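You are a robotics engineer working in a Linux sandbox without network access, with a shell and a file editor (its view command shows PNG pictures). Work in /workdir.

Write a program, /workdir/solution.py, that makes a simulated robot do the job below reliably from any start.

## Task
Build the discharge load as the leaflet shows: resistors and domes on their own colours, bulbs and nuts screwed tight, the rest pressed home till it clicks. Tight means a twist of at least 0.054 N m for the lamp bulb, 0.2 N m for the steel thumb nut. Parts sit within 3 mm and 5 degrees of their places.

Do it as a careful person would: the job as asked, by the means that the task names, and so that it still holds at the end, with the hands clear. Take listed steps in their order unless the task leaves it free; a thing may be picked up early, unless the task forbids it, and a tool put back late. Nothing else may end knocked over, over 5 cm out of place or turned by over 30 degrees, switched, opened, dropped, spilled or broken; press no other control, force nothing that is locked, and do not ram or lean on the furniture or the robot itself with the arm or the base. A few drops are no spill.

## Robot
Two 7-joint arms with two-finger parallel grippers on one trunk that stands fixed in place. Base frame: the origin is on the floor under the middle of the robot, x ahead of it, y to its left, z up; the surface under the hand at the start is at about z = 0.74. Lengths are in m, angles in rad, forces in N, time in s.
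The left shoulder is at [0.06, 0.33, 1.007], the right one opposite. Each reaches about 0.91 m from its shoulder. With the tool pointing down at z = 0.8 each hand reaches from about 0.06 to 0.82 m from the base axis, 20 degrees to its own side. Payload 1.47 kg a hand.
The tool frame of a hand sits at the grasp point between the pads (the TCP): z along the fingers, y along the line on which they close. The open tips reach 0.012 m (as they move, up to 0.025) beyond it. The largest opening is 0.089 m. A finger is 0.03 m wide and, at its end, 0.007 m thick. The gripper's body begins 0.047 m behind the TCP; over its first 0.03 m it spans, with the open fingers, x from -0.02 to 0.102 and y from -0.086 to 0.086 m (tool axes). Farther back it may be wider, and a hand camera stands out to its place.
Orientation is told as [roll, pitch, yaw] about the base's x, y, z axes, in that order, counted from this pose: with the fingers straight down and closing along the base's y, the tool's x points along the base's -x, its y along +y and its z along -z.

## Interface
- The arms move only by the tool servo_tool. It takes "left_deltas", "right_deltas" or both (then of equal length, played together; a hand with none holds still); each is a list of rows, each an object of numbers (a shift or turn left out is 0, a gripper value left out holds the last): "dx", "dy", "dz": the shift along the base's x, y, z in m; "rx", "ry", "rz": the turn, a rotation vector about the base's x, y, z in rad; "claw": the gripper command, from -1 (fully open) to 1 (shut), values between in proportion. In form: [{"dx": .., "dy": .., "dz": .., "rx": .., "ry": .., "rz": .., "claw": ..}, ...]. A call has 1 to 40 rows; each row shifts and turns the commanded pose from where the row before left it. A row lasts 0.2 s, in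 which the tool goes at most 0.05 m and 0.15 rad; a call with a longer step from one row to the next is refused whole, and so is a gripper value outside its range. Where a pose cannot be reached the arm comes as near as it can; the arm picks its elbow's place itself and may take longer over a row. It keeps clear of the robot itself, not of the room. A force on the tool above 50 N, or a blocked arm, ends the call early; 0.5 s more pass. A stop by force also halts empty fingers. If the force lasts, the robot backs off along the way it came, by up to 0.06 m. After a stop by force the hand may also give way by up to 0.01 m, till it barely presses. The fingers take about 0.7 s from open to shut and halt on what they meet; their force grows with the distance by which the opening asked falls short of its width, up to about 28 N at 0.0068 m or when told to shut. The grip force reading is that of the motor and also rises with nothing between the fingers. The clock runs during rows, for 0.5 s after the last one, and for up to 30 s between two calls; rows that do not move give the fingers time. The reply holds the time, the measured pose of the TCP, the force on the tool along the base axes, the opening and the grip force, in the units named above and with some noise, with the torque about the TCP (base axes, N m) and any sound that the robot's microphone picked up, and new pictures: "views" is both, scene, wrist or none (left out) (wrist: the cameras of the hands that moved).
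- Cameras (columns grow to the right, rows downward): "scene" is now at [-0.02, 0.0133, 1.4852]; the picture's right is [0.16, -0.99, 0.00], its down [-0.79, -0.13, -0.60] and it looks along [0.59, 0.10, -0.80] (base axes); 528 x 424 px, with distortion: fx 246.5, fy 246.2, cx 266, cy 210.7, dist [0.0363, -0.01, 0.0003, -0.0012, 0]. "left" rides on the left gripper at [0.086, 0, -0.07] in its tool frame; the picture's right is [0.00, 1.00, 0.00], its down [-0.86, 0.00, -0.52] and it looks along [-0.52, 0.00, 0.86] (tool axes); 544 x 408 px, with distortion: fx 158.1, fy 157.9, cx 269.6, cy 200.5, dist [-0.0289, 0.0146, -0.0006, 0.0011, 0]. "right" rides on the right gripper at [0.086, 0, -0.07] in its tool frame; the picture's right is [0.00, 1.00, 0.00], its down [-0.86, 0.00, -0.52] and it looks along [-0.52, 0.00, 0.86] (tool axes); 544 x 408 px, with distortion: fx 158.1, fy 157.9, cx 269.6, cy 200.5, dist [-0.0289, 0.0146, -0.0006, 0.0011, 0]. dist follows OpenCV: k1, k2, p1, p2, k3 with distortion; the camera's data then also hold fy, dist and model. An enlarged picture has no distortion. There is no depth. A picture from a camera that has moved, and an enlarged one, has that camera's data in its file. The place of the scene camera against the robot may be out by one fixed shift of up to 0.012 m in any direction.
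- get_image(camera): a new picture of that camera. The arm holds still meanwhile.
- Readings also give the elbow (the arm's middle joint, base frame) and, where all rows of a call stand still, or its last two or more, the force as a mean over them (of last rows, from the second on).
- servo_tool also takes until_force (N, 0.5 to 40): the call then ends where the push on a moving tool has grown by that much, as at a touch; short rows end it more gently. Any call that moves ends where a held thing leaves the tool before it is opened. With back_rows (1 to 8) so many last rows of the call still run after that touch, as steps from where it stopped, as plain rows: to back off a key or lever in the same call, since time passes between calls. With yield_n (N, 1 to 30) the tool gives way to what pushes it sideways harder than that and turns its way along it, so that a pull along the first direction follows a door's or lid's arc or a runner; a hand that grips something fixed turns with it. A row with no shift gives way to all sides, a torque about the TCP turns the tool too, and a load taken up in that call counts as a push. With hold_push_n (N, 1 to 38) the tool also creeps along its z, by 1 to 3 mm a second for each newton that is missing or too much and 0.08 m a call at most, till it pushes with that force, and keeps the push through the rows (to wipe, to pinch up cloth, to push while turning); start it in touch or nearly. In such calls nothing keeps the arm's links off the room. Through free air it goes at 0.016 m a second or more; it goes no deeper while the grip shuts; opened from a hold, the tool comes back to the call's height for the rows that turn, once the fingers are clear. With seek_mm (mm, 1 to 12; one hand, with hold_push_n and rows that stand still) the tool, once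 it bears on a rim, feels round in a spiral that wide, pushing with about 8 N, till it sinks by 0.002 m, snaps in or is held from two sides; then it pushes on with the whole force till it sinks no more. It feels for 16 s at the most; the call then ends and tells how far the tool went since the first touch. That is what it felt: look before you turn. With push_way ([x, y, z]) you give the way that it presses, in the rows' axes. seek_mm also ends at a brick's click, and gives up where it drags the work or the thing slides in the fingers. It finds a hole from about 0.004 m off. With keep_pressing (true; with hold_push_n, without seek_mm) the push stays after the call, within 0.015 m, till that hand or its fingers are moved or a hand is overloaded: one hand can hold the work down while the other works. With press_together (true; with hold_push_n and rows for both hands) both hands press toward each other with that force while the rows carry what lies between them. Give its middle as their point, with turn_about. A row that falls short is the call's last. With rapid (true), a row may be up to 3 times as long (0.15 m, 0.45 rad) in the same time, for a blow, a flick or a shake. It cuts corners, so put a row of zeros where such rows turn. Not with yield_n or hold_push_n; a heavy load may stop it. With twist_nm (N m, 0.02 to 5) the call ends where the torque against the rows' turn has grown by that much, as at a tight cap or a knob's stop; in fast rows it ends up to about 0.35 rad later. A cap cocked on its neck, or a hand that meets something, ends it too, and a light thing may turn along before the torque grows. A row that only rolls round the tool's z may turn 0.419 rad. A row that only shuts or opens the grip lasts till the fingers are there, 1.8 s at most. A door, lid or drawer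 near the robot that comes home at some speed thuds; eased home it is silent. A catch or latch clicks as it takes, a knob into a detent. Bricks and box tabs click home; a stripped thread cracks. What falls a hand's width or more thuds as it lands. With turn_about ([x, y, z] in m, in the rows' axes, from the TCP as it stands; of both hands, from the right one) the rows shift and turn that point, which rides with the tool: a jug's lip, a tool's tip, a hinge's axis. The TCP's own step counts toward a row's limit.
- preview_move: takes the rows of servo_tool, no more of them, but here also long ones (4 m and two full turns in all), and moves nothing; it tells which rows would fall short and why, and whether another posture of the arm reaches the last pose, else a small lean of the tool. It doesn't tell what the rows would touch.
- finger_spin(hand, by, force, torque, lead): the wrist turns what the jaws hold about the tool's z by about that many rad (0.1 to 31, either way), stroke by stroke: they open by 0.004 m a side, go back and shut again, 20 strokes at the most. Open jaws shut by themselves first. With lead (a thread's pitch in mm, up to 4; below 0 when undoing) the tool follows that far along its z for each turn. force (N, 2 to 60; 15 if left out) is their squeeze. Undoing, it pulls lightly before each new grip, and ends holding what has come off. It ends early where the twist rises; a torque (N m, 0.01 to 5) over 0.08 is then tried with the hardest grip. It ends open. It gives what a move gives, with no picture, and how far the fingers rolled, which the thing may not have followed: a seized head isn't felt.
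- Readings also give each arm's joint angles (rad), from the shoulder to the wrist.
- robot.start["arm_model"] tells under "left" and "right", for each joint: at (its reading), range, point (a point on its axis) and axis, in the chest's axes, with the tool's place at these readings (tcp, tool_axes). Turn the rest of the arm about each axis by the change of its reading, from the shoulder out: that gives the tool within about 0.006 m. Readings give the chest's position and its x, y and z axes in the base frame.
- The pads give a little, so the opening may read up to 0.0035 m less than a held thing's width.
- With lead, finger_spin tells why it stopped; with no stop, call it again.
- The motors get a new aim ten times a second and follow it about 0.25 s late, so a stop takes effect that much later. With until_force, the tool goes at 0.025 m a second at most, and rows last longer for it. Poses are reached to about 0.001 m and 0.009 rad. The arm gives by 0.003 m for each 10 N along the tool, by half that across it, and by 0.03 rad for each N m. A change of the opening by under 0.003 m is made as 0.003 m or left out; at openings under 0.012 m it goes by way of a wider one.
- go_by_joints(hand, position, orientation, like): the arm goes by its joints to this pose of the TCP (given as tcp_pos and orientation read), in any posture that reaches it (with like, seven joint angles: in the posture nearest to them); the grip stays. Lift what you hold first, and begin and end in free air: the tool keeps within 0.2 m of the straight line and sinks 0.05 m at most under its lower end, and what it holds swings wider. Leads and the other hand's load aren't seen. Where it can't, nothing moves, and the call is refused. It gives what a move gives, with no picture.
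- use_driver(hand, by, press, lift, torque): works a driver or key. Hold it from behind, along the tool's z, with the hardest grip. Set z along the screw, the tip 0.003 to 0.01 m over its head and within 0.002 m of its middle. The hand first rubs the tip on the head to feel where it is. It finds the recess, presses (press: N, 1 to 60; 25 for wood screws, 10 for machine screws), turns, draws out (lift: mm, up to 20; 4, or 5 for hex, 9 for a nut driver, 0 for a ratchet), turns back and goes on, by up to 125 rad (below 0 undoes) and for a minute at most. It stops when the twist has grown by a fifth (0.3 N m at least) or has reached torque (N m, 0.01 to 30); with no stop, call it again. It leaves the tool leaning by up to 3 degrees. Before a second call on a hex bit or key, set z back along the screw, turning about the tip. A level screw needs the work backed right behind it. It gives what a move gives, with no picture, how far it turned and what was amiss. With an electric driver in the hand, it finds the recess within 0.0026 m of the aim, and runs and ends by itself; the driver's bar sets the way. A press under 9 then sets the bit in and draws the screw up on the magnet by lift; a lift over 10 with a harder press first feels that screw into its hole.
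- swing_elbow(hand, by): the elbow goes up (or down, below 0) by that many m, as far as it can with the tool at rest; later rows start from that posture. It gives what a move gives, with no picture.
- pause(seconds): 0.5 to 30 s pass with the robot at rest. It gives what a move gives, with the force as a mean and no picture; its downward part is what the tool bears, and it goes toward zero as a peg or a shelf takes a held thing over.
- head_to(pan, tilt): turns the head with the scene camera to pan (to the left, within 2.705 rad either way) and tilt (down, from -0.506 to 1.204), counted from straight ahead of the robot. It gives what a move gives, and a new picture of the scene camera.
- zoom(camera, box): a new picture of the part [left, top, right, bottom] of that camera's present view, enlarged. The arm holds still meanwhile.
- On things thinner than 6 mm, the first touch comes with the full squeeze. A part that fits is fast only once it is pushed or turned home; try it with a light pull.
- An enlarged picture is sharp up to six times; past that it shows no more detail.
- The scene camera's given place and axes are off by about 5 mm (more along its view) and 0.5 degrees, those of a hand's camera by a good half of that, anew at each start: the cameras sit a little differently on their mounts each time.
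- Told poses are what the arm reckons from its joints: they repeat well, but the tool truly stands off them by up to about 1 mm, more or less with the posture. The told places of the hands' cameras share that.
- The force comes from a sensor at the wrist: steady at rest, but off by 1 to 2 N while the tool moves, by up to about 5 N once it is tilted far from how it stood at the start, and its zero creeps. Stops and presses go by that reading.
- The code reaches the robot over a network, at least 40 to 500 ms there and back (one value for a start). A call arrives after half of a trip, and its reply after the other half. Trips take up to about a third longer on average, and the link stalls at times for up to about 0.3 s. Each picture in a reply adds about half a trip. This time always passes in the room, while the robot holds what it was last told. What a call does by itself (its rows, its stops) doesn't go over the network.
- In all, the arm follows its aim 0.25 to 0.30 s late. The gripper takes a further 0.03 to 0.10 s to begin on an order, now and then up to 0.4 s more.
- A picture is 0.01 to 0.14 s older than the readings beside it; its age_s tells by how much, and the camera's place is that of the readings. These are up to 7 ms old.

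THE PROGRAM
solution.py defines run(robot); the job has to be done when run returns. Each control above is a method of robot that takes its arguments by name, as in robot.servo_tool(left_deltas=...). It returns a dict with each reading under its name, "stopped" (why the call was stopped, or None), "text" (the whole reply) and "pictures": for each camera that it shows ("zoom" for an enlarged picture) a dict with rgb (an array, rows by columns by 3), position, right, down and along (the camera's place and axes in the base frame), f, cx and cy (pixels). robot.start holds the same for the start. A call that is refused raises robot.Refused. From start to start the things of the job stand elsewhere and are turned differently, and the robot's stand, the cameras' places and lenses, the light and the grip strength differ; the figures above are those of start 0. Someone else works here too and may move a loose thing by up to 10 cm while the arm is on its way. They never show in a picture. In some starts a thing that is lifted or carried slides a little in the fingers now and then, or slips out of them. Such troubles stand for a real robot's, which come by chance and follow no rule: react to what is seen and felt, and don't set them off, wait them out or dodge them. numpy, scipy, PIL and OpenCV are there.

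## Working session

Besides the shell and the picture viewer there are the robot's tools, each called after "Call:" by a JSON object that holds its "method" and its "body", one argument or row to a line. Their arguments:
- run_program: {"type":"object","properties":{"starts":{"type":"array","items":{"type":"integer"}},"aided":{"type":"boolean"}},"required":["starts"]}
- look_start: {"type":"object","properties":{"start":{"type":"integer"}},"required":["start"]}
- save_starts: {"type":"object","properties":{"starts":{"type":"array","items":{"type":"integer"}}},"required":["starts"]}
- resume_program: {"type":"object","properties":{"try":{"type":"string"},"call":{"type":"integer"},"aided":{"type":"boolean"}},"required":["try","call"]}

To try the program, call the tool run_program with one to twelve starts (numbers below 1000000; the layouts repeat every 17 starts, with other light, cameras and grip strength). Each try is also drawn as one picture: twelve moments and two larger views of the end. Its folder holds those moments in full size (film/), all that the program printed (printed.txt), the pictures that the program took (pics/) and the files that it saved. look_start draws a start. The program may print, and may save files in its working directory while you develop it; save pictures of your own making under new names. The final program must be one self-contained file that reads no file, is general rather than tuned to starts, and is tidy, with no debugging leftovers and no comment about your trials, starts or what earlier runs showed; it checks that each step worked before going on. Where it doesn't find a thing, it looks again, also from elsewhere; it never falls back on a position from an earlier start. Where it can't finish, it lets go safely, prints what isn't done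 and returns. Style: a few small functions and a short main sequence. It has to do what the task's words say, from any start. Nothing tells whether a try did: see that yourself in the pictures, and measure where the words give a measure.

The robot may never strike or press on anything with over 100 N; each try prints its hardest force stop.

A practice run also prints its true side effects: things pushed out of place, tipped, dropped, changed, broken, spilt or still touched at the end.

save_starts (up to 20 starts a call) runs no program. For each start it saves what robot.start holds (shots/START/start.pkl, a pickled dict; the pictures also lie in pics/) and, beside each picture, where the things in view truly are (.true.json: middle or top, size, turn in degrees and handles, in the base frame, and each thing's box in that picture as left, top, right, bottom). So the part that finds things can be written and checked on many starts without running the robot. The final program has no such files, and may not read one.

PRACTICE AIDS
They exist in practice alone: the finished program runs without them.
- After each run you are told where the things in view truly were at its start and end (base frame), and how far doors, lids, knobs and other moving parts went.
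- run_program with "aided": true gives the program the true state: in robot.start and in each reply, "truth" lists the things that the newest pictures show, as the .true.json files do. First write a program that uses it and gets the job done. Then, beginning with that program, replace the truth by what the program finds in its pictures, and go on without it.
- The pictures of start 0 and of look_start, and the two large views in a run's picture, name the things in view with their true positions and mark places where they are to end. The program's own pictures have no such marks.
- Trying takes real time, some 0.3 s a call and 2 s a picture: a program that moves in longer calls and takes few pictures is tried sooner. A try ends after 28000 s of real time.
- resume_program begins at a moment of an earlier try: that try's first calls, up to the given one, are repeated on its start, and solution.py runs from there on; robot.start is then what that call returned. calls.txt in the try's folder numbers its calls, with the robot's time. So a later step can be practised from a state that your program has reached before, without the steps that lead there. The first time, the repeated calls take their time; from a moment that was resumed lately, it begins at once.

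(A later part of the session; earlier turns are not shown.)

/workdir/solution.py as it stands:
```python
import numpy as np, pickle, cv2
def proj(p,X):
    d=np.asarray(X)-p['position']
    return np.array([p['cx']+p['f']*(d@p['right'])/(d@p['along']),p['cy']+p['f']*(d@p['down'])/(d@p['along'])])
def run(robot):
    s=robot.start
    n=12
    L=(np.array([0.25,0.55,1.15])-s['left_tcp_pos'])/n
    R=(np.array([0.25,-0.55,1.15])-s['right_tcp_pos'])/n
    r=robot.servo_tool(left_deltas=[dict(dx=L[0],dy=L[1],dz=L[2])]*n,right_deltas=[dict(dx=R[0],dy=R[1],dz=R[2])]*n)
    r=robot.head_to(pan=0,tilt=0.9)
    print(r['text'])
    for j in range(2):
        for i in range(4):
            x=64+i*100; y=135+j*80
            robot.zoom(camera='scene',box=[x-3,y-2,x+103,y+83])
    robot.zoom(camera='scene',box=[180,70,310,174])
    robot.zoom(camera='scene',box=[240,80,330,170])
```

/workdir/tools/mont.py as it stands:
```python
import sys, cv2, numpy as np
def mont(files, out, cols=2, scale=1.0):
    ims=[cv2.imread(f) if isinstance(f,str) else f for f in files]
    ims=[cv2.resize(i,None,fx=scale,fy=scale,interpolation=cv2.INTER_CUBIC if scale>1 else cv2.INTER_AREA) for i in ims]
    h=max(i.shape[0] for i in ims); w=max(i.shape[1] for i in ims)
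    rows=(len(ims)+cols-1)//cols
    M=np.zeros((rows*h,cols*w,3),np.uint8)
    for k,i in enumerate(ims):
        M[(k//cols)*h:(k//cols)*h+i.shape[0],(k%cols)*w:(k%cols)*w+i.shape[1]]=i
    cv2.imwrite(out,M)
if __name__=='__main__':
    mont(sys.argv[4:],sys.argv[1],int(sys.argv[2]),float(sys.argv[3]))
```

```bash
cd /workdir; python tools/mont.py tmp/a.png 3 1.0 runs/004_start[0-8]/pics/001_scene.png; ls runs/004_start1/pics
```

```text
000_left.json
000_left.png
000_right.json
000_right.png
000_scene.json
000_scene.png
002_scene.json
002_scene.png
003_zoom.json
003_zoom.png
004_zoom.json
004_zoom.png
005_zoom.json
005_zoom.png
006_zoom.json
006_zoom.png
007_zoom.json
007_zoom.png
008_zoom.json
008_zoom.png
009_zoom.json
009_zoom.png
010_zoom.json
010_zoom.png
011_zoom.json
011_zoom.png
012_zoom.json
012_zoom.png[ WARN:0@0.008] global loadsave.cpp:275 findDecoder imread_('runs/004_start[0-8]/pics/001_scene.png'): can't open/read file: check file path/integrity
Traceback (most recent call last):
  File "/workdir/tools/mont.py", line 12, in <module>
    mont(sys.argv[4:],sys.argv[1],int(sys.argv[2]),float(sys.argv[3]))
    ~~~~^^^^^^^^^^^^^^^^^^^^^^^^^^^^^^^^^^^^^^^^^^^^^^^^^^^^^^^^^^^^^^
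  File "/workdir/tools/mont.py", line 4, in mont
    ims=[cv2.resize(i,None,fx=scale,fy=scale,interpolation=cv2.INTER_CUBIC if scale>1 else cv2.INTER_AREA) for i in ims]
         ~~~~~~~~~~^^^^^^^^^^^^^^^^^^^^^^^^^^^^^^^^^^^^^^^^^^^^^^^^^^^^^^^^^^^^^^^^^^^^^^^^^^^^^^^^^^^^^^^
cv2.error: OpenCV(4.12.0) /io/opencv/modules/imgproc/src/resize.cpp:4208: error: (-215:Assertion failed) !ssize.empty() in function 'resize'
```

View /workdir/tmp/a.png

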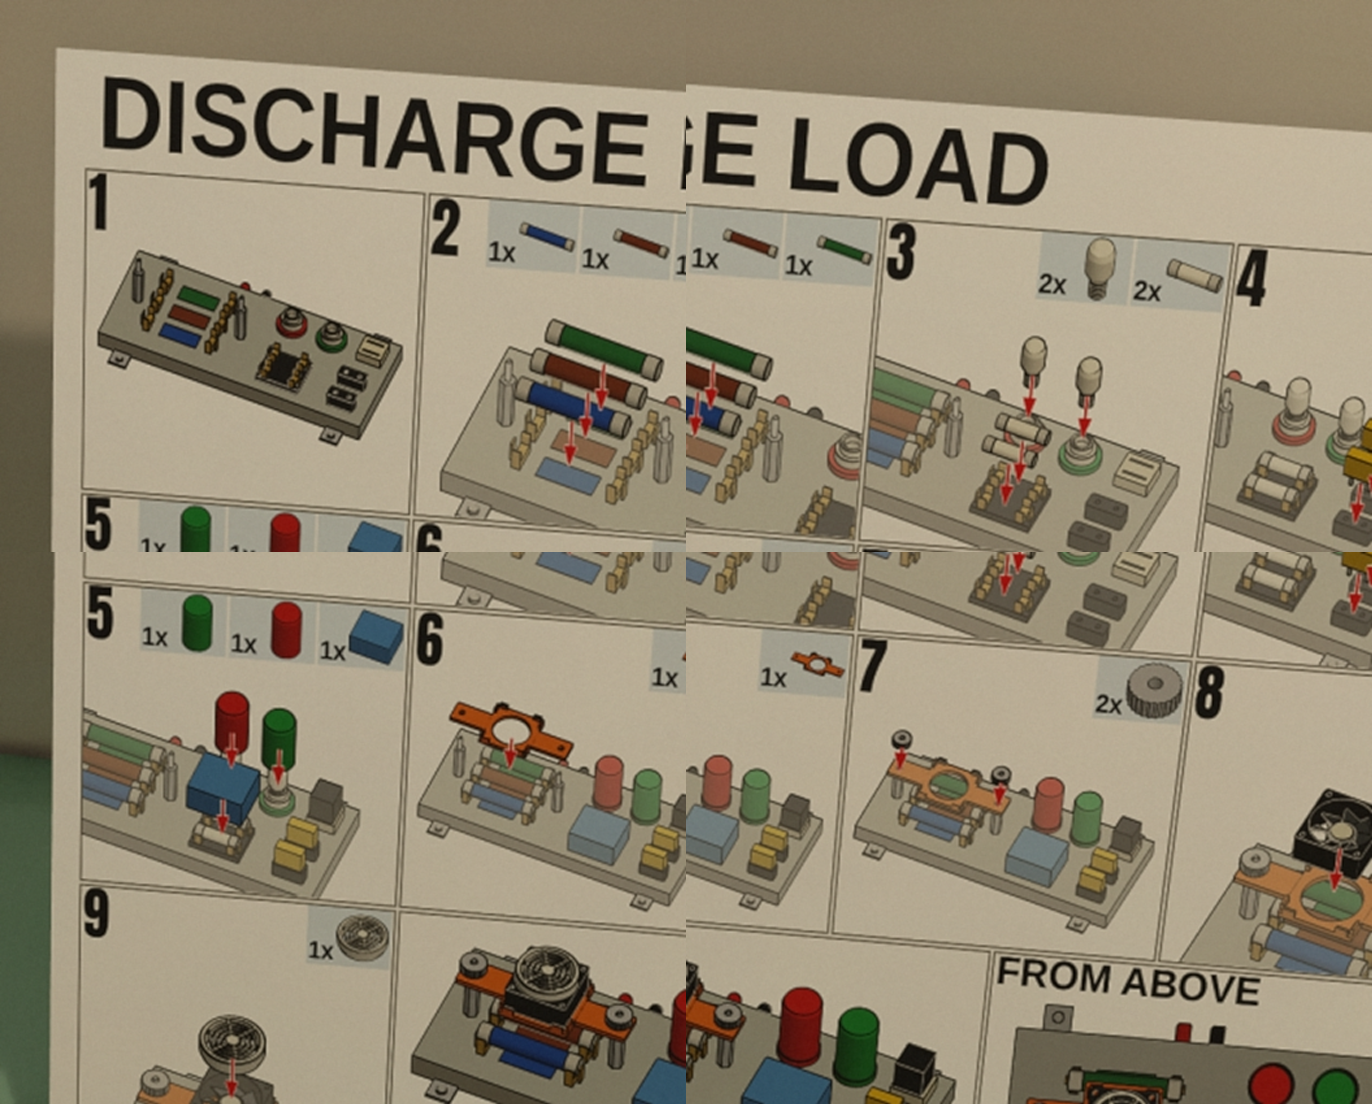

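```bash
cd /workdir; rm tmp/a.png; python tools/mont.py tmp/a.png 3 1.0 runs/004_start[0-8]/pics/002_scene.png
```

```text
(no output)
```

View /workdir/tmp/a.png

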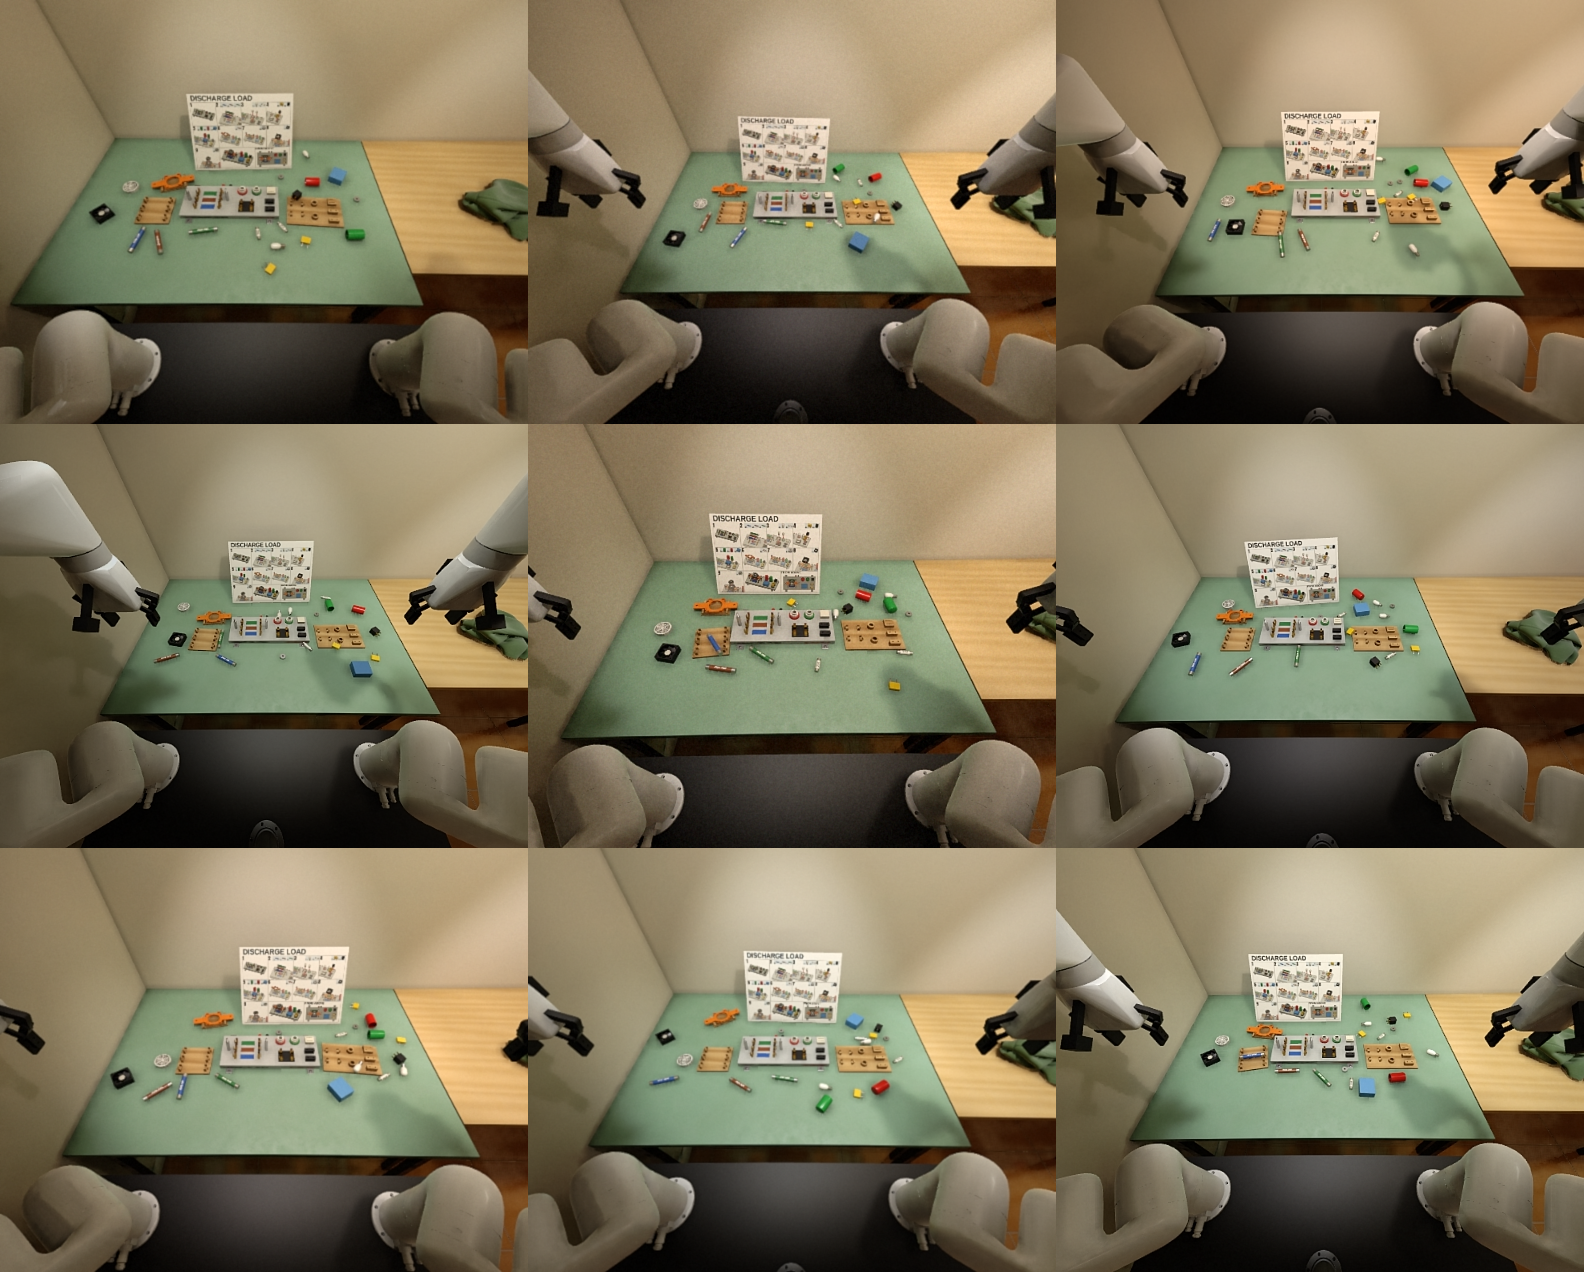

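```bash
cd /workdir; cat > tools/cam.py <<'E'
import json, cv2, numpy as np, glob
def load(path):
    p=json.load(open(path.replace('.png','.json')))
    for k in ('position','right','down','along'): p[k]=np.array(p[k],float)
    p['rgb']=cv2.imread(path)[...,::-1].copy()
    return p
def proj(p,X):
    d=np.asarray(X,float)-p['position']
    z=d@p['along']; x=d@p['right']/z; y=d@p['down']/z
    if 'dist' in p:
        k1,k2,p1,p2,k3=p['dist']; r=x*x+y*y; g=1+k1*r+k2*r*r
        x,y=x*g+2*p1*x*y+p2*(r+2*x*x), y*g+p1*(r+2*y*y)+2*p2*x*y
    return np.stack([p['cx']+p['f']*x,p['cy']+p.get('fy',p['f'])*y],-1)
def ray(p,uv):
    uv=np.asarray(uv,float).reshape(-1,1,2)
    K=np.array([[p['f'],0,p['cx']],[0,p.get('fy',p['f']),p['cy']],[0,0,1]])
    n=cv2.undistortPoints(uv,K,np.array(p.get('dist',[0]*5),float)).reshape(-1,2)
    return n[:,:1]*p['right']+n[:,1:]*p['down']+p['along']
def onz(p,uv,z):
    r=ray(p,uv); return p['position']+r*((z-p['position'][2])/r[:,2])[:,None]
def ortho(ps,x0,x1,y0,y1,res,z=0.745):
    X,Y=np.meshgrid(np.arange(x1,x0,-res),np.arange(y1,y0,-res),indexing='ij')
    P=np.stack([X,Y,np.full_like(X,z)],-1); out=np.zeros(X.shape+(3,),np.uint8)
    for p in ps:
        uv=proj(p,P).astype(np.float32); h,w=p['rgb'].shape[:2]
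        m=(uv[...,0]>1)&(uv[...,0]<w-2)&(uv[...,1]>1)&(uv[...,1]<h-2)
        out[m]=cv2.remap(p['rgb'],uv[...,0],uv[...,1],cv2.INTER_LINEAR)[m]
    return out
E
python - <<'E'
import sys; sys.path.insert(0,'tools')
from cam import *; from mont import mont
ims=[]
for s in range(1,9):
    ps=[load(f) for f in sorted(glob.glob(f'runs/004_start{s}/pics/0*_*.png')) if '000_' not in f][:9]
    ims.append(ortho(ps,0.32,0.95,-0.62,0.1,0.0016)[...,::-1])
mont(ims,'tmp/b.png',4,1.0)
mont(['runs/004_start0/pics/011_zoom.png','runs/004_start6/pics/012_zoom.png'],'tmp/a.png',2,1.6)
E
```

```text
(no output)
```

View /workdir/tmp/a.png

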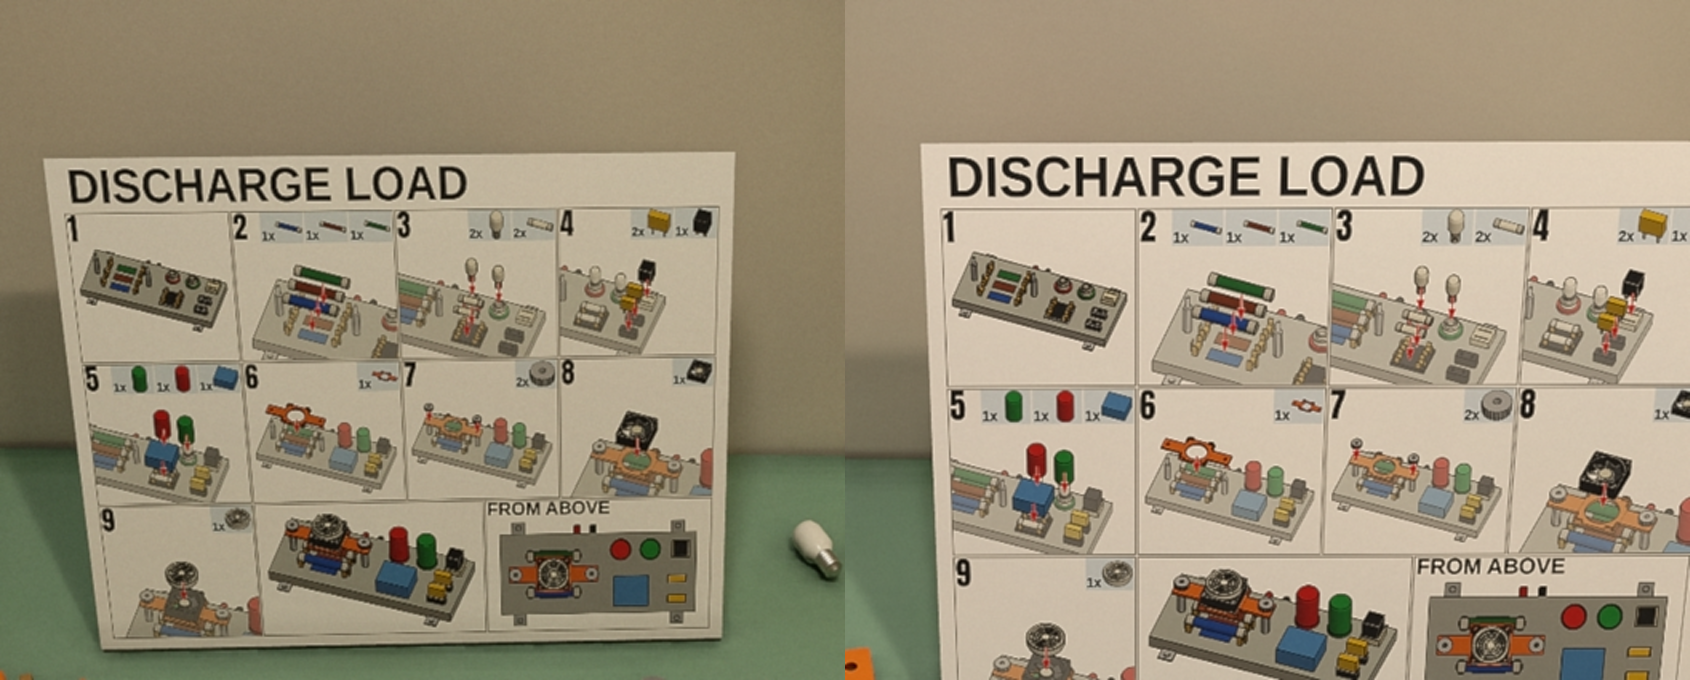

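View /workdir/tmp/b.png

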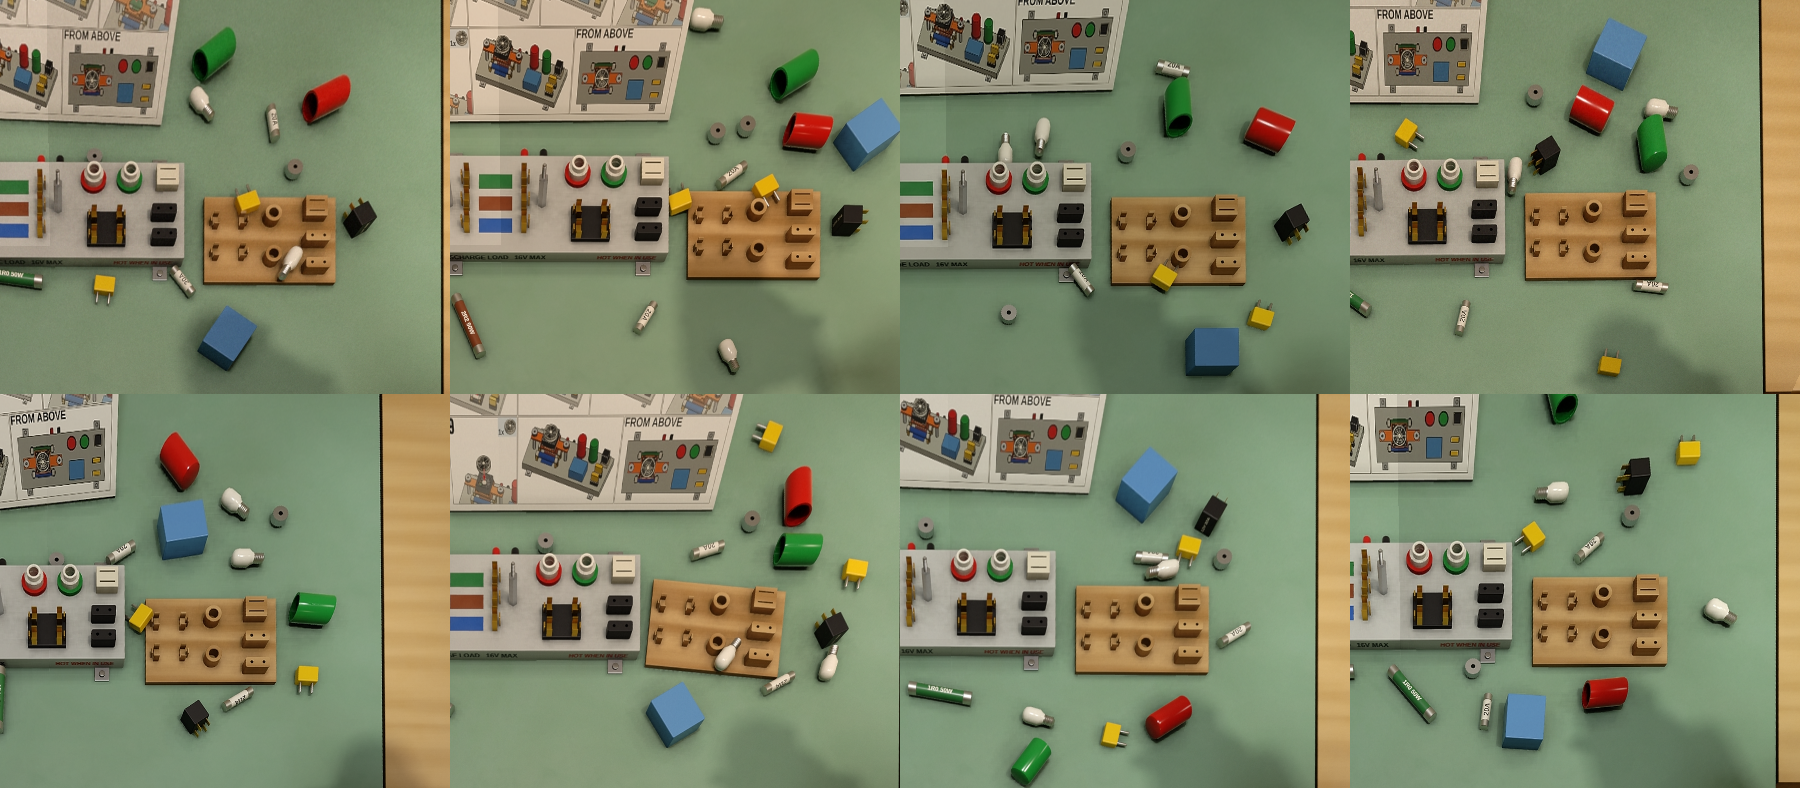

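```bash
cd /workdir; cat > tools/kin.py <<'E'
import numpy as np, pickle
from scipy.spatial.transform import Rotation as Rot
AM=pickle.load(open('/workdir/shots/0/start.pkl','rb'))['arm_model']
CH=np.array([0,0,1.007])
def chain(side,q):
    m=AM[side]; R=np.eye(3); t=CH.copy(); pts=[]; axs=[]; Ts=[]
    for a,p,q0,qq in zip(m['axis'],m['point'],m['at'],q):
        a=np.array(a)/np.linalg.norm(a); p=np.array(p)
        pts.append(R@p+t); axs.append(R@a)
        Rj=Rot.from_rotvec(a*(qq-q0)).as_matrix()
        t=t+R@(p-Rj@p); R=R@Rj; Ts.append((R,t))
    return np.array(pts),np.array(axs),R@np.array(m['tcp'])+t,R@np.array(m['tool_axes']).T
E
python - <<'E'
import sys,re; sys.path.insert(0,'tools')
from cam import *; from kin import *
np.set_printoptions(precision=4,suppress=True,linewidth=200)
for side in ('left','right'):
    P,A,t,R=chain(side,np.zeros(7)); print(np.hstack([P,A]),t,R,sep='\n')
for s in range(0,9):
    p=load(f'runs/004_start{s}/pics/002_scene.png'); im=p['rgb'].astype(float)
    g=(im[...,1]>im[...,0]*1.06)
    n,lab,st,_=cv2.connectedComponentsWithStats(g.astype(np.uint8)); k=1+st[1:,4].argmax(); m=lab==k
    rows=np.where(m.any(1))[0][10:-10]; uv=np.array([[np.argmax(m[r]),r] for r in rows])
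    W=onz(p,uv,0.74); c=np.polyfit(W[:,0],W[:,1],1)
    vv,uu=np.where(m); T=onz(p,np.c_[uu,vv],0.74)
    q=eval(re.search(r'left_joint angles: (.*)',open(f'runs/004_start{s}/printed.txt').read()).group(1))
    P,A,t,R=chain('left',q)
    corner=P[4]-A[4]*((P[4]-P[3])@A[4])
    print(s,'wall',c,'table',T[:,0].min().round(3),T[:,0].max().round(3),T[:,1].min().round(3),'elbow',P[3],'ax4',A[3],'corner',corner,'gap',round(np.polyval(c,0.4)-P[3][1],3))
E
```

```text
[[ 0.06    0.33    1.007   0.      0.     -1.    ]
 [ 0.06    0.33    1.007   0.      1.      0.    ]
 [ 0.06    0.33    1.3     0.0001 -0.     -1.    ]
 [ 0.1125  0.33    1.3    -0.      1.     -0.    ]
 [ 0.0349  0.33    1.6425  0.0002  0.     -1.    ]
 [ 0.0349  0.33    1.6425 -0.0001  1.      0.    ]
 [-0.0411  0.3299  1.7395  0.0002  0.0001 -1.    ]]
[-0.0411  0.3299  1.8893]
[[-1.      0.0001 -0.0002]
 [-0.0001 -1.     -0.0001]
 [-0.0002 -0.0001  1.    ]]
[[ 0.06   -0.33    1.007   0.      0.      1.    ]
 [ 0.06   -0.33    1.007   0.      1.      0.    ]
 [ 0.06   -0.33    1.3     0.     -0.      1.    ]
 [ 0.1126 -0.33    1.3     0.0001  1.      0.    ]
 [ 0.0351 -0.33    1.6425  0.0001 -0.      1.    ]
 [ 0.0351 -0.33    1.6425  0.      1.     -0.    ]
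 [-0.041  -0.33    1.7395 -0.      0.      1.    ]]
[-0.041  -0.3299  1.8893]
[[-1. -0. -0.]
 [ 0. -1.  0.]
 [-0.  0.  1.]]
0 wall [0.0037 0.7427] table 0.213 1.039 -0.463 elbow [-0.0418  0.5845  1.123 ] ax4 [ 0.6797  0.5114 -0.5258] corner [-0.0599  0.6489  1.1621] gap 0.16
1 wall [-0.0043  0.5983] table 0.206 1.016 -0.605 elbow [-0.0899  0.4654  1.2256] ax4 [ 0.3193  0.8879 -0.3312] corner [-0.099   0.4953  1.2966] gap 0.131
2 wall [0.001  0.5437] table 0.216 1.023 -0.659 elbow [-0.086   0.4213  1.2498] ax4 [ 0.1778  0.9515 -0.2511] corner [-0.0858  0.4411  1.3247] gap 0.123
3 wall [-0.0113  0.6031] table 0.202 1.019 -0.629 elbow [-0.0425  0.4902  1.236 ] ax4 [ 0.5185  0.7921 -0.3221] corner [-0.0419  0.5191  1.3079] gap 0.108
4 wall [0.0095 0.635 ] table 0.211 1.017 -0.561 elbow [-0.0754  0.5303  1.1807] ax4 [ 0.4489  0.7389 -0.5024] corner [-0.0842  0.5772  1.2417] gap 0.109
5 wall [-0.0115  0.6888] table 0.198 0.997 -0.514 elbow [-0.0733  0.5532  1.152 ] ax4 [ 0.5333  0.6613 -0.5276] corner [-0.0942  0.6093  1.2012] gap 0.131
6 wall [-0.0045  0.5926] table 0.21 1.02 -0.619 elbow [-0.0942  0.4636  1.2237] ax4 [ 0.1922  0.8906 -0.4122] corner [-0.1116  0.4984  1.2908] gap 0.127
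7 wall [-0.0019  0.6538] table 0.207 1.033 -0.565 elbow [-0.0818  0.5168  1.1903] ax4 [ 0.4388  0.7766 -0.4521] corner [-0.0965  0.5612  1.2521] gap 0.136
8 wall [-0.0009  0.6431] table 0.224 1.049 -0.583 elbow [-0.0371  0.5431  1.1908] ax4 [ 0.5437  0.6764 -0.4969] corner [-0.0384  0.5896  1.2527] gap 0.1
```

```bash
cd /workdir; mkdir -p src exp; cat > src/a_geometry.py <<'E'
import cv2
import numpy as np
from scipy.spatial.transform import Rotation

MM = 0.001
DEG = np.pi / 180
TABLE = 0.74
X, Y, Z = np.eye(3)
DOWN = np.diag([-1.0, 1.0, -1.0, 1.0])


# ---------------------------------------------------------------- poses (4 x 4 matrices)

def shift(x=0.0, y=0.0, z=0.0):
    pose = np.eye(4)
    pose[:3, 3] = x, y, z
    return pose


def turn(vector):
    pose = np.eye(4)
    pose[:3, :3] = cv2.Rodrigues(np.asarray(vector, float))[0]
    return pose


def inverse(pose):
    return np.linalg.inv(pose)


def apply(pose, points):
    return np.asarray(points) @ pose[:3, :3].T + pose[:3, 3]


def unit(vectors):
    return vectors / (np.linalg.norm(vectors, axis=-1, keepdims=True) + 1e-12)


def turn_between(first, second):
    return Rotation.from_matrix(second[:3, :3] @ first[:3, :3].T).as_rotvec()


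def angle(first, second):
    return np.arccos(np.clip(unit(first) @ unit(second), -1, 1))


def wrap(radians):
    return (radians + np.pi) % (2 * np.pi) - np.pi
E
cat > src/b_arm.py <<'E'


# ---------------------------------------------------------------- arm kinematics

class Arm:
    """Joint angles for poses, and where the links are. The link sizes come from the robot's own arm model."""

    def __init__(self, model, chest):
        self.axes, self.points = unit(np.array(model["axis"])), np.array(model["point"]) + chest
        self.tool = shift(*(model["tcp"] + chest))
        self.tool[:3, :3] = Rotation.from_matrix(np.transpose(model["tool_axes"])).as_matrix()
        self.limits = np.array(model["range"])
        upright = self.frames(-np.array([model["at"]]))[0]
        self.axes = np.round([frame[:3, :3] @ axis for frame, axis in zip(upright, self.axes)])
        self.points = np.array([apply(frame, point) for frame, point in zip(upright, self.points)])
        self.tool = upright[6] @ self.tool
        self.shoulder = self.points[1]

    def frames(self, postures):
        """How each link has moved from the posture with all joints at zero."""
        moved, frames = np.eye(4), []
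        for axis, point, angles in zip(self.axes, self.points, np.transpose(postures)):
            joint = np.tile(np.eye(4), (len(angles), 1, 1))
            joint[:, :3, :3] = Rotation.from_rotvec(np.outer(angles, axis)).as_matrix()
            joint[:, :3, 3] = point - joint[:, :3, :3] @ point
            moved = moved @ joint
            frames.append(moved)
        return np.stack(frames, 1)

    def postures(self, pose, margin=0.06):
        """The postures that reach a pose, found in closed form for a sweep of the last joint."""
        last = np.arange(self.limits[6, 0] + margin, self.limits[6, 1] - margin, 0.03)
        hand = pose @ inverse(self.tool) @ self.frames(np.outer(-last, np.eye(7)[6]))[:, 6]
        reach = hand[:, :3, :3] @ self.points[5] + hand[:, :3, 3] - self.shoulder
        upper, lower = self.points[3] - self.shoulder, self.points[5] - self.points[3]
        with np.errstate(invalid="ignore"):
            bend = np.arccos((np.sum(reach ** 2, 1) - upper @ upper - lower @ lower)
                             / (2 * np.linalg.norm(upper) * np.linalg.norm(lower)))
            elbow = bend + np.arctan2(upper[0], upper[2]) - np.arctan2(lower[0], lower[2])
            slope = np.arctan2(upper[0] + lower[0] * np.cos(elbow) + lower[2] * np.sin(elbow),
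                               upper[2] - lower[0] * np.sin(elbow) + lower[2] * np.cos(elbow))
            line, pitch_axis, lean = unit(reach), hand[:, :3, 1], (elbow - slope)[:, None]
            along = np.sum(line * pitch_axis, 1, keepdims=True)
            across = unit(pitch_axis - along * line)
            share = -along / np.sqrt(1 - along ** 2) / np.tan(lean)
            rest = np.sqrt(1 - share ** 2) * np.cross(across, line)
        found = []
        for inward in (share * across + rest, share * across - rest):
            hinge = np.cross(line, inward)
            forearm = line * np.cos(lean) + inward * np.sin(lean)
            upper_arm = line * np.cos(slope)[:, None] - inward * np.sin(slope)[:, None]
            for side in (1, -1):
                swivel = side * unit(np.cross(Z, upper_arm))
                chain = [Y, Z, swivel, upper_arm, hinge, forearm, pitch_axis, hand[:, :3, 2]]
                angles = [np.arctan2(np.sum(np.cross(a, b) * axis, 1), np.sum(a * b, 1))
                          for a, axis, b in zip(chain, chain[1:], chain[2:])]
                found.append(np.column_stack([np.transpose(angles) * self.axes[:6].sum(1), last]))
        found = np.concatenate(found)
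        return found[np.all((found >= self.limits[:, 0] + margin) & (found <= self.limits[:, 1] - margin), 1)]
E
cat src/a_geometry.py src/b_arm.py > tmp/t.py; cat >> tmp/t.py <<'E'
import pickle,time
np.set_printoptions(precision=3,suppress=True,linewidth=200)
s=pickle.load(open('shots/3/start.pkl','rb'))
for side in ('left','right'):
    a=Arm(s['arm_model'][side],np.array(s['chest position']))
    for pose in (shift(*s[side+'_tcp_pos'])@DOWN, shift(0.88,0.3*(1 if side=='left' else -1),0.77)@turn(-Y*0.8)@turn(Z*3.14)@DOWN):
        t=time.time(); Q=a.postures(pose); t=time.time()-t
        F=a.frames(Q)[:,6]@a.tool
        print(side,len(Q),t,np.abs(F-pose).max(), Q[np.argmin(np.abs(Q-s[side+'_joint angles']).sum(1))], s[side+'_joint angles'], Q[np.argmin(np.abs(Q[:,[2,4]]).sum(1))])
E
python tmp/t.py
```

```text
left 195 0.0019888877868652344 0.00010547884696032739 [ 1.061 -0.385 -0.378  1.994 -0.139  1.508 -2.424] [1.059, -0.386, -0.375, 1.995, -0.138, 1.508, -2.424] [ 0.533 -0.352  0.037  1.997  0.013  1.497 -2.574]
left 115 0.001697540283203125 0.00010187622900081905 [ 0.309  1.25  -0.365  1.055  1.004  0.13  -0.624] [1.059, -0.386, -0.375, 1.995, -0.138, 1.508, -2.424] [ 0.076  1.181 -0.059  1.16   0.009  0.002  0.066]
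right 262 0.0015835762023925781 0.00014849476956113605 [ 1.318 -0.77  -0.696  2.075 -0.466  1.692 -2.424] [1.299, -0.761, -0.688, 2.077, -0.456, 1.686, -2.435] [ 0.224 -0.504 -0.019  2.106 -0.009  1.54  -2.934]
right 119 0.0015785694122314453 0.00014430830605638434 [ 0.454  1.343 -0.687  1.013  1.414  0.287 -0.744] [1.299, -0.761, -0.688, 2.077, -0.456, 1.686, -2.435] [ 0.077  1.181 -0.06   1.16   0.013  0.003  0.066]
```

```bash
cd /workdir; cat > exp/dev.py <<'E'


import pickle, time, traceback
LOG = []
def note(*a):
    with open('notes.txt', 'a') as f: print(f'[{len(LOG)}]', *a, file=f)
np.set_printoptions(precision=4, suppress=True, linewidth=200)
class Logged:
    def __init__(self, robot):
        self.r = robot; self.start = robot.start; self.Refused = robot.Refused
    def __getattr__(self, name):
        def call(**kw):
            t = time.time()
            try: r = getattr(self.r, name)(**kw)
            except self.Refused as e:
                note('REFUSED', name, str(e)[:300]); raise
            s = {k: v for k, v in r.items() if k != 'pictures'}
            s['pictures'] = {c: {k: v for k, v in p.items() if k != 'rgb'} for c, p in r.get('pictures', {}).items()}
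            LOG.append((name, kw, s, time.time() - t))
            return r
        return call
def run(robot):
    t = time.time()
    try: main(Logged(robot))
    except Exception: note(traceback.format_exc()); print(traceback.format_exc()[-600:])
    finally:
        note('real time', time.time() - t, 'in calls', sum(l[3] for l in LOG))
        pickle.dump((robot.start, LOG), open('log.pkl', 'wb'))
E
cat > exp/e1.py <<'E'

def aim(eye, target, roll=0.0):
    """tool pose so that the camera at eye looks at target; fingers below (roll 0) or above (pi)"""
    cam = np.eye(4); cam[:3,:3] = np.transpose([[0,1,0],[-0.856,0,-0.517],[-0.517,0,0.856]]); cam[:3,3] = 0.086,0,-0.07
    z = unit(np.array(target)-eye); x = unit(np.cross(z,Z)); w = np.eye(4); w[:3,:3] = np.transpose([x,np.cross(z,x),z]); w[:3,3]=eye
    T = w@turn(Z*roll)@inverse(cam); T[:3,:3]=Rotation.from_matrix(T[:3,:3]).as_matrix(); return T
def main(robot):
    s = robot.start
    arms = {h: Arm(s['arm_model'][h], np.array(s['chest position'])) for h in ('left','right')}
    def go(h, pose):
        Q = arms[h].postures(pose)
        if not len(Q): note('no posture', pose); return
        q = Q[np.argmin((Q[:,[0,2,4]]**2*[0.3,1,0.3]).sum(1))]
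        try: r = robot.go_by_joints(hand=h, position=list(pose[:3,3]), orientation=list(Rotation.from_matrix((pose@DOWN)[:3,:3]).as_euler('xyz')), like=list(q))
        except robot.Refused: return
        note(q, r[h+'_joint angles'], r['time_s'], r['stopped']); return r
    def zoom(c, u, v, k):
        w,hh = (528,424) if c=='scene' else (544,408)
        return robot.zoom(camera=c, box=[u-w/k/2, v-hh/k/2, u+w/k/2, v+hh/k/2])
    OUT = turn(Z*np.pi)@DOWN
    go('left', shift(0.3,0.33,1.25)@OUT)
    r=go('right', shift(0.3,-0.4,1.25)@OUT); note(r['text'])
    for pan,tilt in ((1.6,0.6),(2.7,0.6),(-2.7,0.6),(-1.5,0.6),(0,0.9)): robot.head_to(pan=pan,tilt=tilt)
    for h,t in (('left',(0.61,0.22,0.77)),('right',(0.61,0.0,0.77)),('right',(0.58,-0.18,0.76))):
        t=np.array(t)
        for off,roll in (((0.002,0,0.2),np.pi),((-0.13,0,0.17),0),((0,0.12 if h=='left' else -0.12,0.17),0)):
            go(h, aim(t+off,t,0 if off[0]<=0 else np.pi)); zoom(h,270,200,2.6)
        if h=='left': go('left', shift(0.3,0.33,1.25)@OUT)
    for h,t in (('right',(0.406,-0.041,0.751)),('right',(0.424,-0.138,0.746)),('right',(0.452,-0.313,0.758)),('right',(0.623,-0.36,0.746)),('right',(0.655,-0.11,0.755)),('right',(0.73,-0.29,0.76)),('right',(0.46,0.029,0.747)),('right',None),
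                ('left',(0.705,0.384,0.761)),('left',(0.539,0.605,0.752)),('left',(0.678,0.549,0.748)),('left',(0.469,0.224,0.749))):
        if t is None: go('right', shift(0.3,-0.4,1.25)@OUT); continue
        t=np.array(t)
        for off in ((-0.002,0,0.18),(-0.12,0,0.15)):
            go(h, aim(t+off,t)); zoom(h,270,200,3 if t[0]==0.705 else 5)
    go('left', shift(0.3,0.33,1.25)@OUT)
    robot.head_to(pan=0,tilt=0.3)
    for yaw in (np.pi,np.pi/2,0.01):
        go('right', shift(0.5,-0.1,1.2)@turn(Z*yaw)@DOWN); zoom('scene',310,215,2.2)
        robot.servo_tool(right_deltas=[{'claw':0.3}]); zoom('scene',310,240,4); zoom('right',270,240,2.5)
        robot.servo_tool(right_deltas=[{'claw':-1}])
    r=robot.preview_move(right_deltas=[{'dx':0.1},{'dx':0.6}]); note(r)
E
cat src/a_geometry.py src/b_arm.py exp/dev.py exp/e1.py > solution.py
```

```text
(no output)
```

Call:
{"method": "run_program", "body": {
  "starts": [0]
}}

```text
start 0: the program ran to its end; ended at 152 s after 92 calls; force stops 4, the hardest at 105 N; side effects: none; picture: runs/005_start0/film.png
truly, at the start (base frame, m): fan bridge middle [0.705, 0.384, 0.761], turned -73.0 degrees; green power resistor middle [0.469, 0.224, 0.749], turned 99.0 degrees; brown power resistor middle [0.422, 0.37, 0.749], turned 23.0 degrees; blue power resistor middle [0.431, 0.445, 0.749], turned 170.0 degrees; cooling fan middle [0.539, 0.605, 0.752], turned -41.0 degrees; fan guard middle [0.678, 0.549, 0.748], turned 71.0 degrees; cartridge fuse middle [0.46, 0.029, 0.747], turned -170.0 degrees; lamp bulb middle [0.406, -0.041, 0.751], turned -87.0 degrees; red lamp dome middle [0.709, -0.192, 0.758], turned -90.0 degrees; link plug middle [0.329, -0.008, 0.746], turned -34.0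 degrees; steel thumb nut middle [0.746, -0.063, 0.746], turned -144.0 degrees; cartridge fuse middle [0.488, -0.06, 0.747], turned 38.0 degrees; lamp bulb middle [0.891, -0.185, 0.751], turned -157.0 degrees; green lamp dome middle [0.452, -0.313, 0.758], turned -88.0 degrees; link plug middle [0.424, -0.138, 0.746], turned 75.0 degrees; steel thumb nut middle [0.623, -0.36, 0.746], turned -1.0 degrees
truly, at the end (base frame, m): fan bridge middle [0.705, 0.384, 0.761], turned -73.0 degrees; green power resistor middle [0.469, 0.224, 0.749], turned 99.0 degrees; brown power resistor middle [0.422, 0.37, 0.749], turned 23.0 degrees; blue power resistor middle [0.431, 0.445, 0.749], turned 170.0 degrees; cooling fan middle [0.477, 0.626, 0.752], turned -66.0 degrees; fan guard middle [0.678, 0.549, 0.748], turned 71.0 degrees; cartridge fuse middle [0.46, 0.029, 0.747], turned -170.0 degrees; lamp bulb middle [0.406, -0.041, 0.751], turned -87.0 degrees; red lamp dome middle [0.685, -0.203, 0.759], turned -160.0 degrees; link plug middle [0.373, -0.002, 0.746], turned -84.0 degrees; steel thumb nut middle [0.746, -0.063, 0.746], turned -144.0 degrees; cartridge fuse middle [0.488, -0.06, 0.747], turned 38.0 degrees; lamp bulb middle [0.891, -0.185, 0.751], turned -157.0 degrees; green lamp dome middle [0.281, -0.317, 0.759], turned -178.0 degrees; link plug middle [0.424, -0.138, 0.746], turned 75.0 degrees; steel thumb nut middle [0.623, -0.36, 0.746], turned -1.0 degrees
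```

```bash
cd /workdir; ls runs/005_start0; cut -c1-330 runs/005_start0/notes.txt | grep -v '^left_\|^right_\|^chest'; tail -2 runs/005_start0/notes.txt
```

```text
calls.txt
film
film.png
log.pkl
notes.txt
pics
printed.txt
solution.py
[1] [ 0.012  -0.5698 -0.0059  1.7052 -0.0036  2.0064  0.0057] [0.012, -0.572, -0.005, 1.707, -0.003, 2.005, 0.007] 3.5 None
[2] [-0.1698 -0.5441 -0.0591  1.6883 -0.0336  1.9964 -0.2343] [-0.154, -0.543, -0.068, 1.688, -0.037, 1.997, -0.229] 6.9 None
[2] time_s: 6.9
head pan, tilt: [0.161, 0.932]
[8] [ 0.1546  0.1319 -0.0066  2.4014 -0.7503  0.1092  0.8757] [0.068, 0.134, 0.077, 2.393, -0.817, 0.119, 0.929] 23.4 None
[10] [ 0.3658  0.6696  0.1115  2.6954  0.4518 -1.4242  0.0357] [0.367, 0.667, 0.112, 2.695, 0.454, -1.419, 0.033] 26.3 None
[12] [-0.4003  0.7697  0.0651  1.6189  1.0062  1.4669 -2.4243] [0.169, 0.616, 0.171, 2.257, 0.77, -0.653, -0.311] 28.7 stopped (left hand): the force on the tool passed its limit at 105 N (the readings are from after the stop); the commanded pose is now the measured one
[14] [ 0.012  -0.5698 -0.0059  1.7052 -0.0036  2.0064  0.0057] [-0.007, -0.572, 0.002, 1.707, 0.003, 2.004, -0.003] 32.9 None
[15] [ 0.6212  0.3751 -0.013   2.0016 -0.7689  0.4252  1.2657] [0.625, 0.375, -0.016, 2.002, -0.77, 0.426, 1.269] 35.7 None
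[17] [ 0.7968  0.835   0.2772  2.0918  1.0727 -1.2505 -0.3243] [0.817, 0.827, 0.257, 2.096, 1.079, -1.236, -0.319] 39.0 None
[19] [-0.039   0.6838  0.1372  1.7871  1.2918  1.1458 -2.3943] [-0.049, 0.686, 0.15, 1.784, 1.281, 1.143, -2.389] 43.0 None
[21] [ 0.2488  0.1109 -0.0142  2.4299 -0.9764  0.1416  1.1757] [0.297, 0.112, -0.059, 2.429, -0.972, 0.143, 1.173] 48.2 None
[23] [ 0.5097  0.7209  0.1667  2.6841  0.6339 -1.4672  0.0657] [0.525, 0.723, 0.152, 2.684, 0.634, -1.466, 0.073] 51.1 None
[25] [-0.3865  0.6817  0.1156  1.8102  1.0412  1.3635 -2.4843] [-0.384, 0.675, 0.115, 1.817, 1.044, 1.358, -2.484] 55.7 None
[27] [ 0.4051 -0.011   0.4213  2.5978 -1.2099  0.4222  1.9257] [0.449, -0.012, 0.377, 2.601, -1.215, 0.421, 1.932] 61.9 None
[29] [ 1.1785  0.8965  0.3151  2.4443  1.3736 -1.4913  0.1257] [1.197, 0.892, 0.3, 2.445, 1.382, -1.477, 0.127] 66.0 None
[31] [ 0.3927 -0.1358  0.1109  2.7596 -1.4838  0.2442  1.9257] [0.417, -0.133, 0.086, 2.758, -1.485, 0.248, 1.929] 70.4 None
[33] [ 1.0534  0.9338  0.231   2.7528  1.1705 -1.5924  0.4257] [0.841, 0.417, 0.143, 2.761, 0.058, -0.71, 1.089] 73.4 stopped (right hand): the force on the tool passed its limit at 60 N (the readings are from after the stop); the commanded pose is now the measured one
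[35] [-0.0126 -0.2496  0.1342  3.0701  0.1456 -0.2339 -0.0243] [-0.028, -0.248, 0.143, 3.07, 0.126, -0.234, -0.01] 75.8 None
[36] REFUSED go_by_joints it found no way there; nothing moved
[38] [-0.2387  0.2653  0.1494  2.4792 -0.1077 -0.1528  0.0057] [-0.258, 0.265, 0.188, 2.477, -0.007, -0.145, -0.087] 78.1 None
[40] [-0.1045  0.8755 -0.0172  2.5908 -0.113  -1.5421 -0.0243] [-0.122, 0.855, -0.002, 2.588, -0.112, -1.534, -0.037] 81.0 stopped (right hand): the arm was blocked (hand on something outside); the commanded pose is now the measured one
[42] [ 0.4177  0.4097 -0.0752  2.0916 -0.9297  0.1938  1.2357] [0.429, 0.408, -0.089, 2.094, -0.927, 0.188, 1.239] 84.3 None
[44] [ 0.5524  0.8823  0.1688  2.2546  0.6952 -1.2906 -0.1143] [0.567, 0.878, 0.15, 2.258, 0.695, -1.279, -0.101] 87.3 None
[46] [ 0.1157  0.4754 -0.0639  2.063  -0.1204  0.051   0.1857] [0.136, 0.476, -0.08, 2.061, -0.084, 0.052, 0.155] 90.2 None
[48] [ 0.0923  0.8469  0.0312  2.2983  0.1214 -1.2241 -0.0243] [0.096, 0.846, 0.026, 2.297, 0.119, -1.222, -0.023] 92.7 None
[50] [ 0.8249  0.2359  0.0309  2.2986 -1.1111  0.4669  1.8357] [0.559, 0.483, -0.072, 2.29, -0.555, -0.218, 1.014] 95.2 stopped (right hand): the force on the tool passed its limit at 64 N (the readings are from after the stop); the commanded pose is now the measured one
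[52] [ 0.9171  1.035   0.4877  2.1082  1.2053 -1.5851 -0.2043] [0.623, 0.485, -0.098, 2.323, -0.344, -0.269, 0.887] 96.9 stopped (right hand): the force on the tool passed its limit at 68 N (the readings are from after the stop); the commanded pose is now the measured one
[54] [-0.1698 -0.5441 -0.0591  1.6883 -0.0336  1.9964 -0.2343] [-0.176, -0.543, -0.058, 1.686, -0.031, 1.998, -0.236] 100.8 None
[55] [-0.1892  0.4163  0.117   2.1589  0.1699  0.0171 -0.2643] [-0.197, 0.417, 0.124, 2.159, 0.173, 0.016, -0.267] 104.1 None
[57] [-0.1536  0.8275 -0.0214  2.3751 -0.1703 -1.2805  0.0057] [-0.155, 0.829, -0.019, 2.374, -0.166, -1.281, 0.002] 106.7 None
[59] [-0.5342  0.2293 -0.0278  2.314   1.2033  0.3108 -1.6743] [-0.548, 0.229, -0.01, 2.314, 1.197, 0.305, -1.672] 109.7 None
[61] [-0.7157  0.919  -0.3562  2.3389 -0.9701 -1.4957  0.0957] [-0.717, 0.916, -0.354, 2.342, -0.97, -1.494, 0.093] 115.0 None
[63] [-0.4497  0.478   0.1232  2.0232  0.821   0.1746 -1.1343] [-0.463, 0.478, 0.136, 2.021, 0.815, 0.176, -1.133] 118.5 None
[65] [-0.5025  0.9233 -0.1839  2.1766 -0.6609 -1.265   0.1557] [-0.522, 0.922, -0.162, 2.176, -0.667, -1.26, 0.141] 121.3 None
[67] [ 0.0804  0.0138  0.5967  2.7907  1.2697 -0.3599 -0.6543] [0.091, 0.009, 0.583, 2.794, 1.255, -0.354, -0.644] 124.7 None
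[68] REFUSED go_by_joints it found no way there; nothing moved
[70] [ 0.012  -0.5698 -0.0059  1.7052 -0.0036  2.0064  0.0057] [0.009, -0.569, -0.003, 1.705, -0.005, 2.005, 0.005] 128.9 None
[72] [ 0.4553  0.1982  0.0327  1.1129 -0.0067  1.8306  0.4857] [0.44, 0.204, 0.056, 1.108, -0.014, 1.834, 0.49] 132.3 None
[78] [ 0.34    0.2006  0.1778  1.1128 -0.0364  1.8311  2.0757] [0.433, 0.199, 0.063, 1.112, -0.014, 1.833, 2.061] 138.4 None
[84] [ 0.4468  0.1986  0.0436  1.1125 -0.0089  1.8307 -2.6643] [0.401, 0.199, 0.098, 1.115, -0.017, 1.829, -2.658] 148.3 None
[90] {'stopped': None, 'text': 'right hand would fall short: row 1, 2 (row 1: the arm is stretched; short by 0.036 m and 0.0 rad; no clear posture reaches the last pose from here)', 'right hand would fall short': 'row 1, 2 (row 1: the arm is stretched; short by 0.036 m and 0.0 rad; no clear posture reaches the last pose from her
[90] real time 92.9427649974823 in calls 92.4924418926239
[90] {'stopped': None, 'text': 'right hand would fall short: row 1, 2 (row 1: the arm is stretched; short by 0.036 m and 0.0 rad; no clear posture reaches the last pose from here)', 'right hand would fall short': 'row 1, 2 (row 1: the arm is stretched; short by 0.036 m and 0.0 rad; no clear posture reaches the last pose from here)', 'pictures': {}}
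[90] real time 92.9427649974823 in calls 92.4924418926239
```

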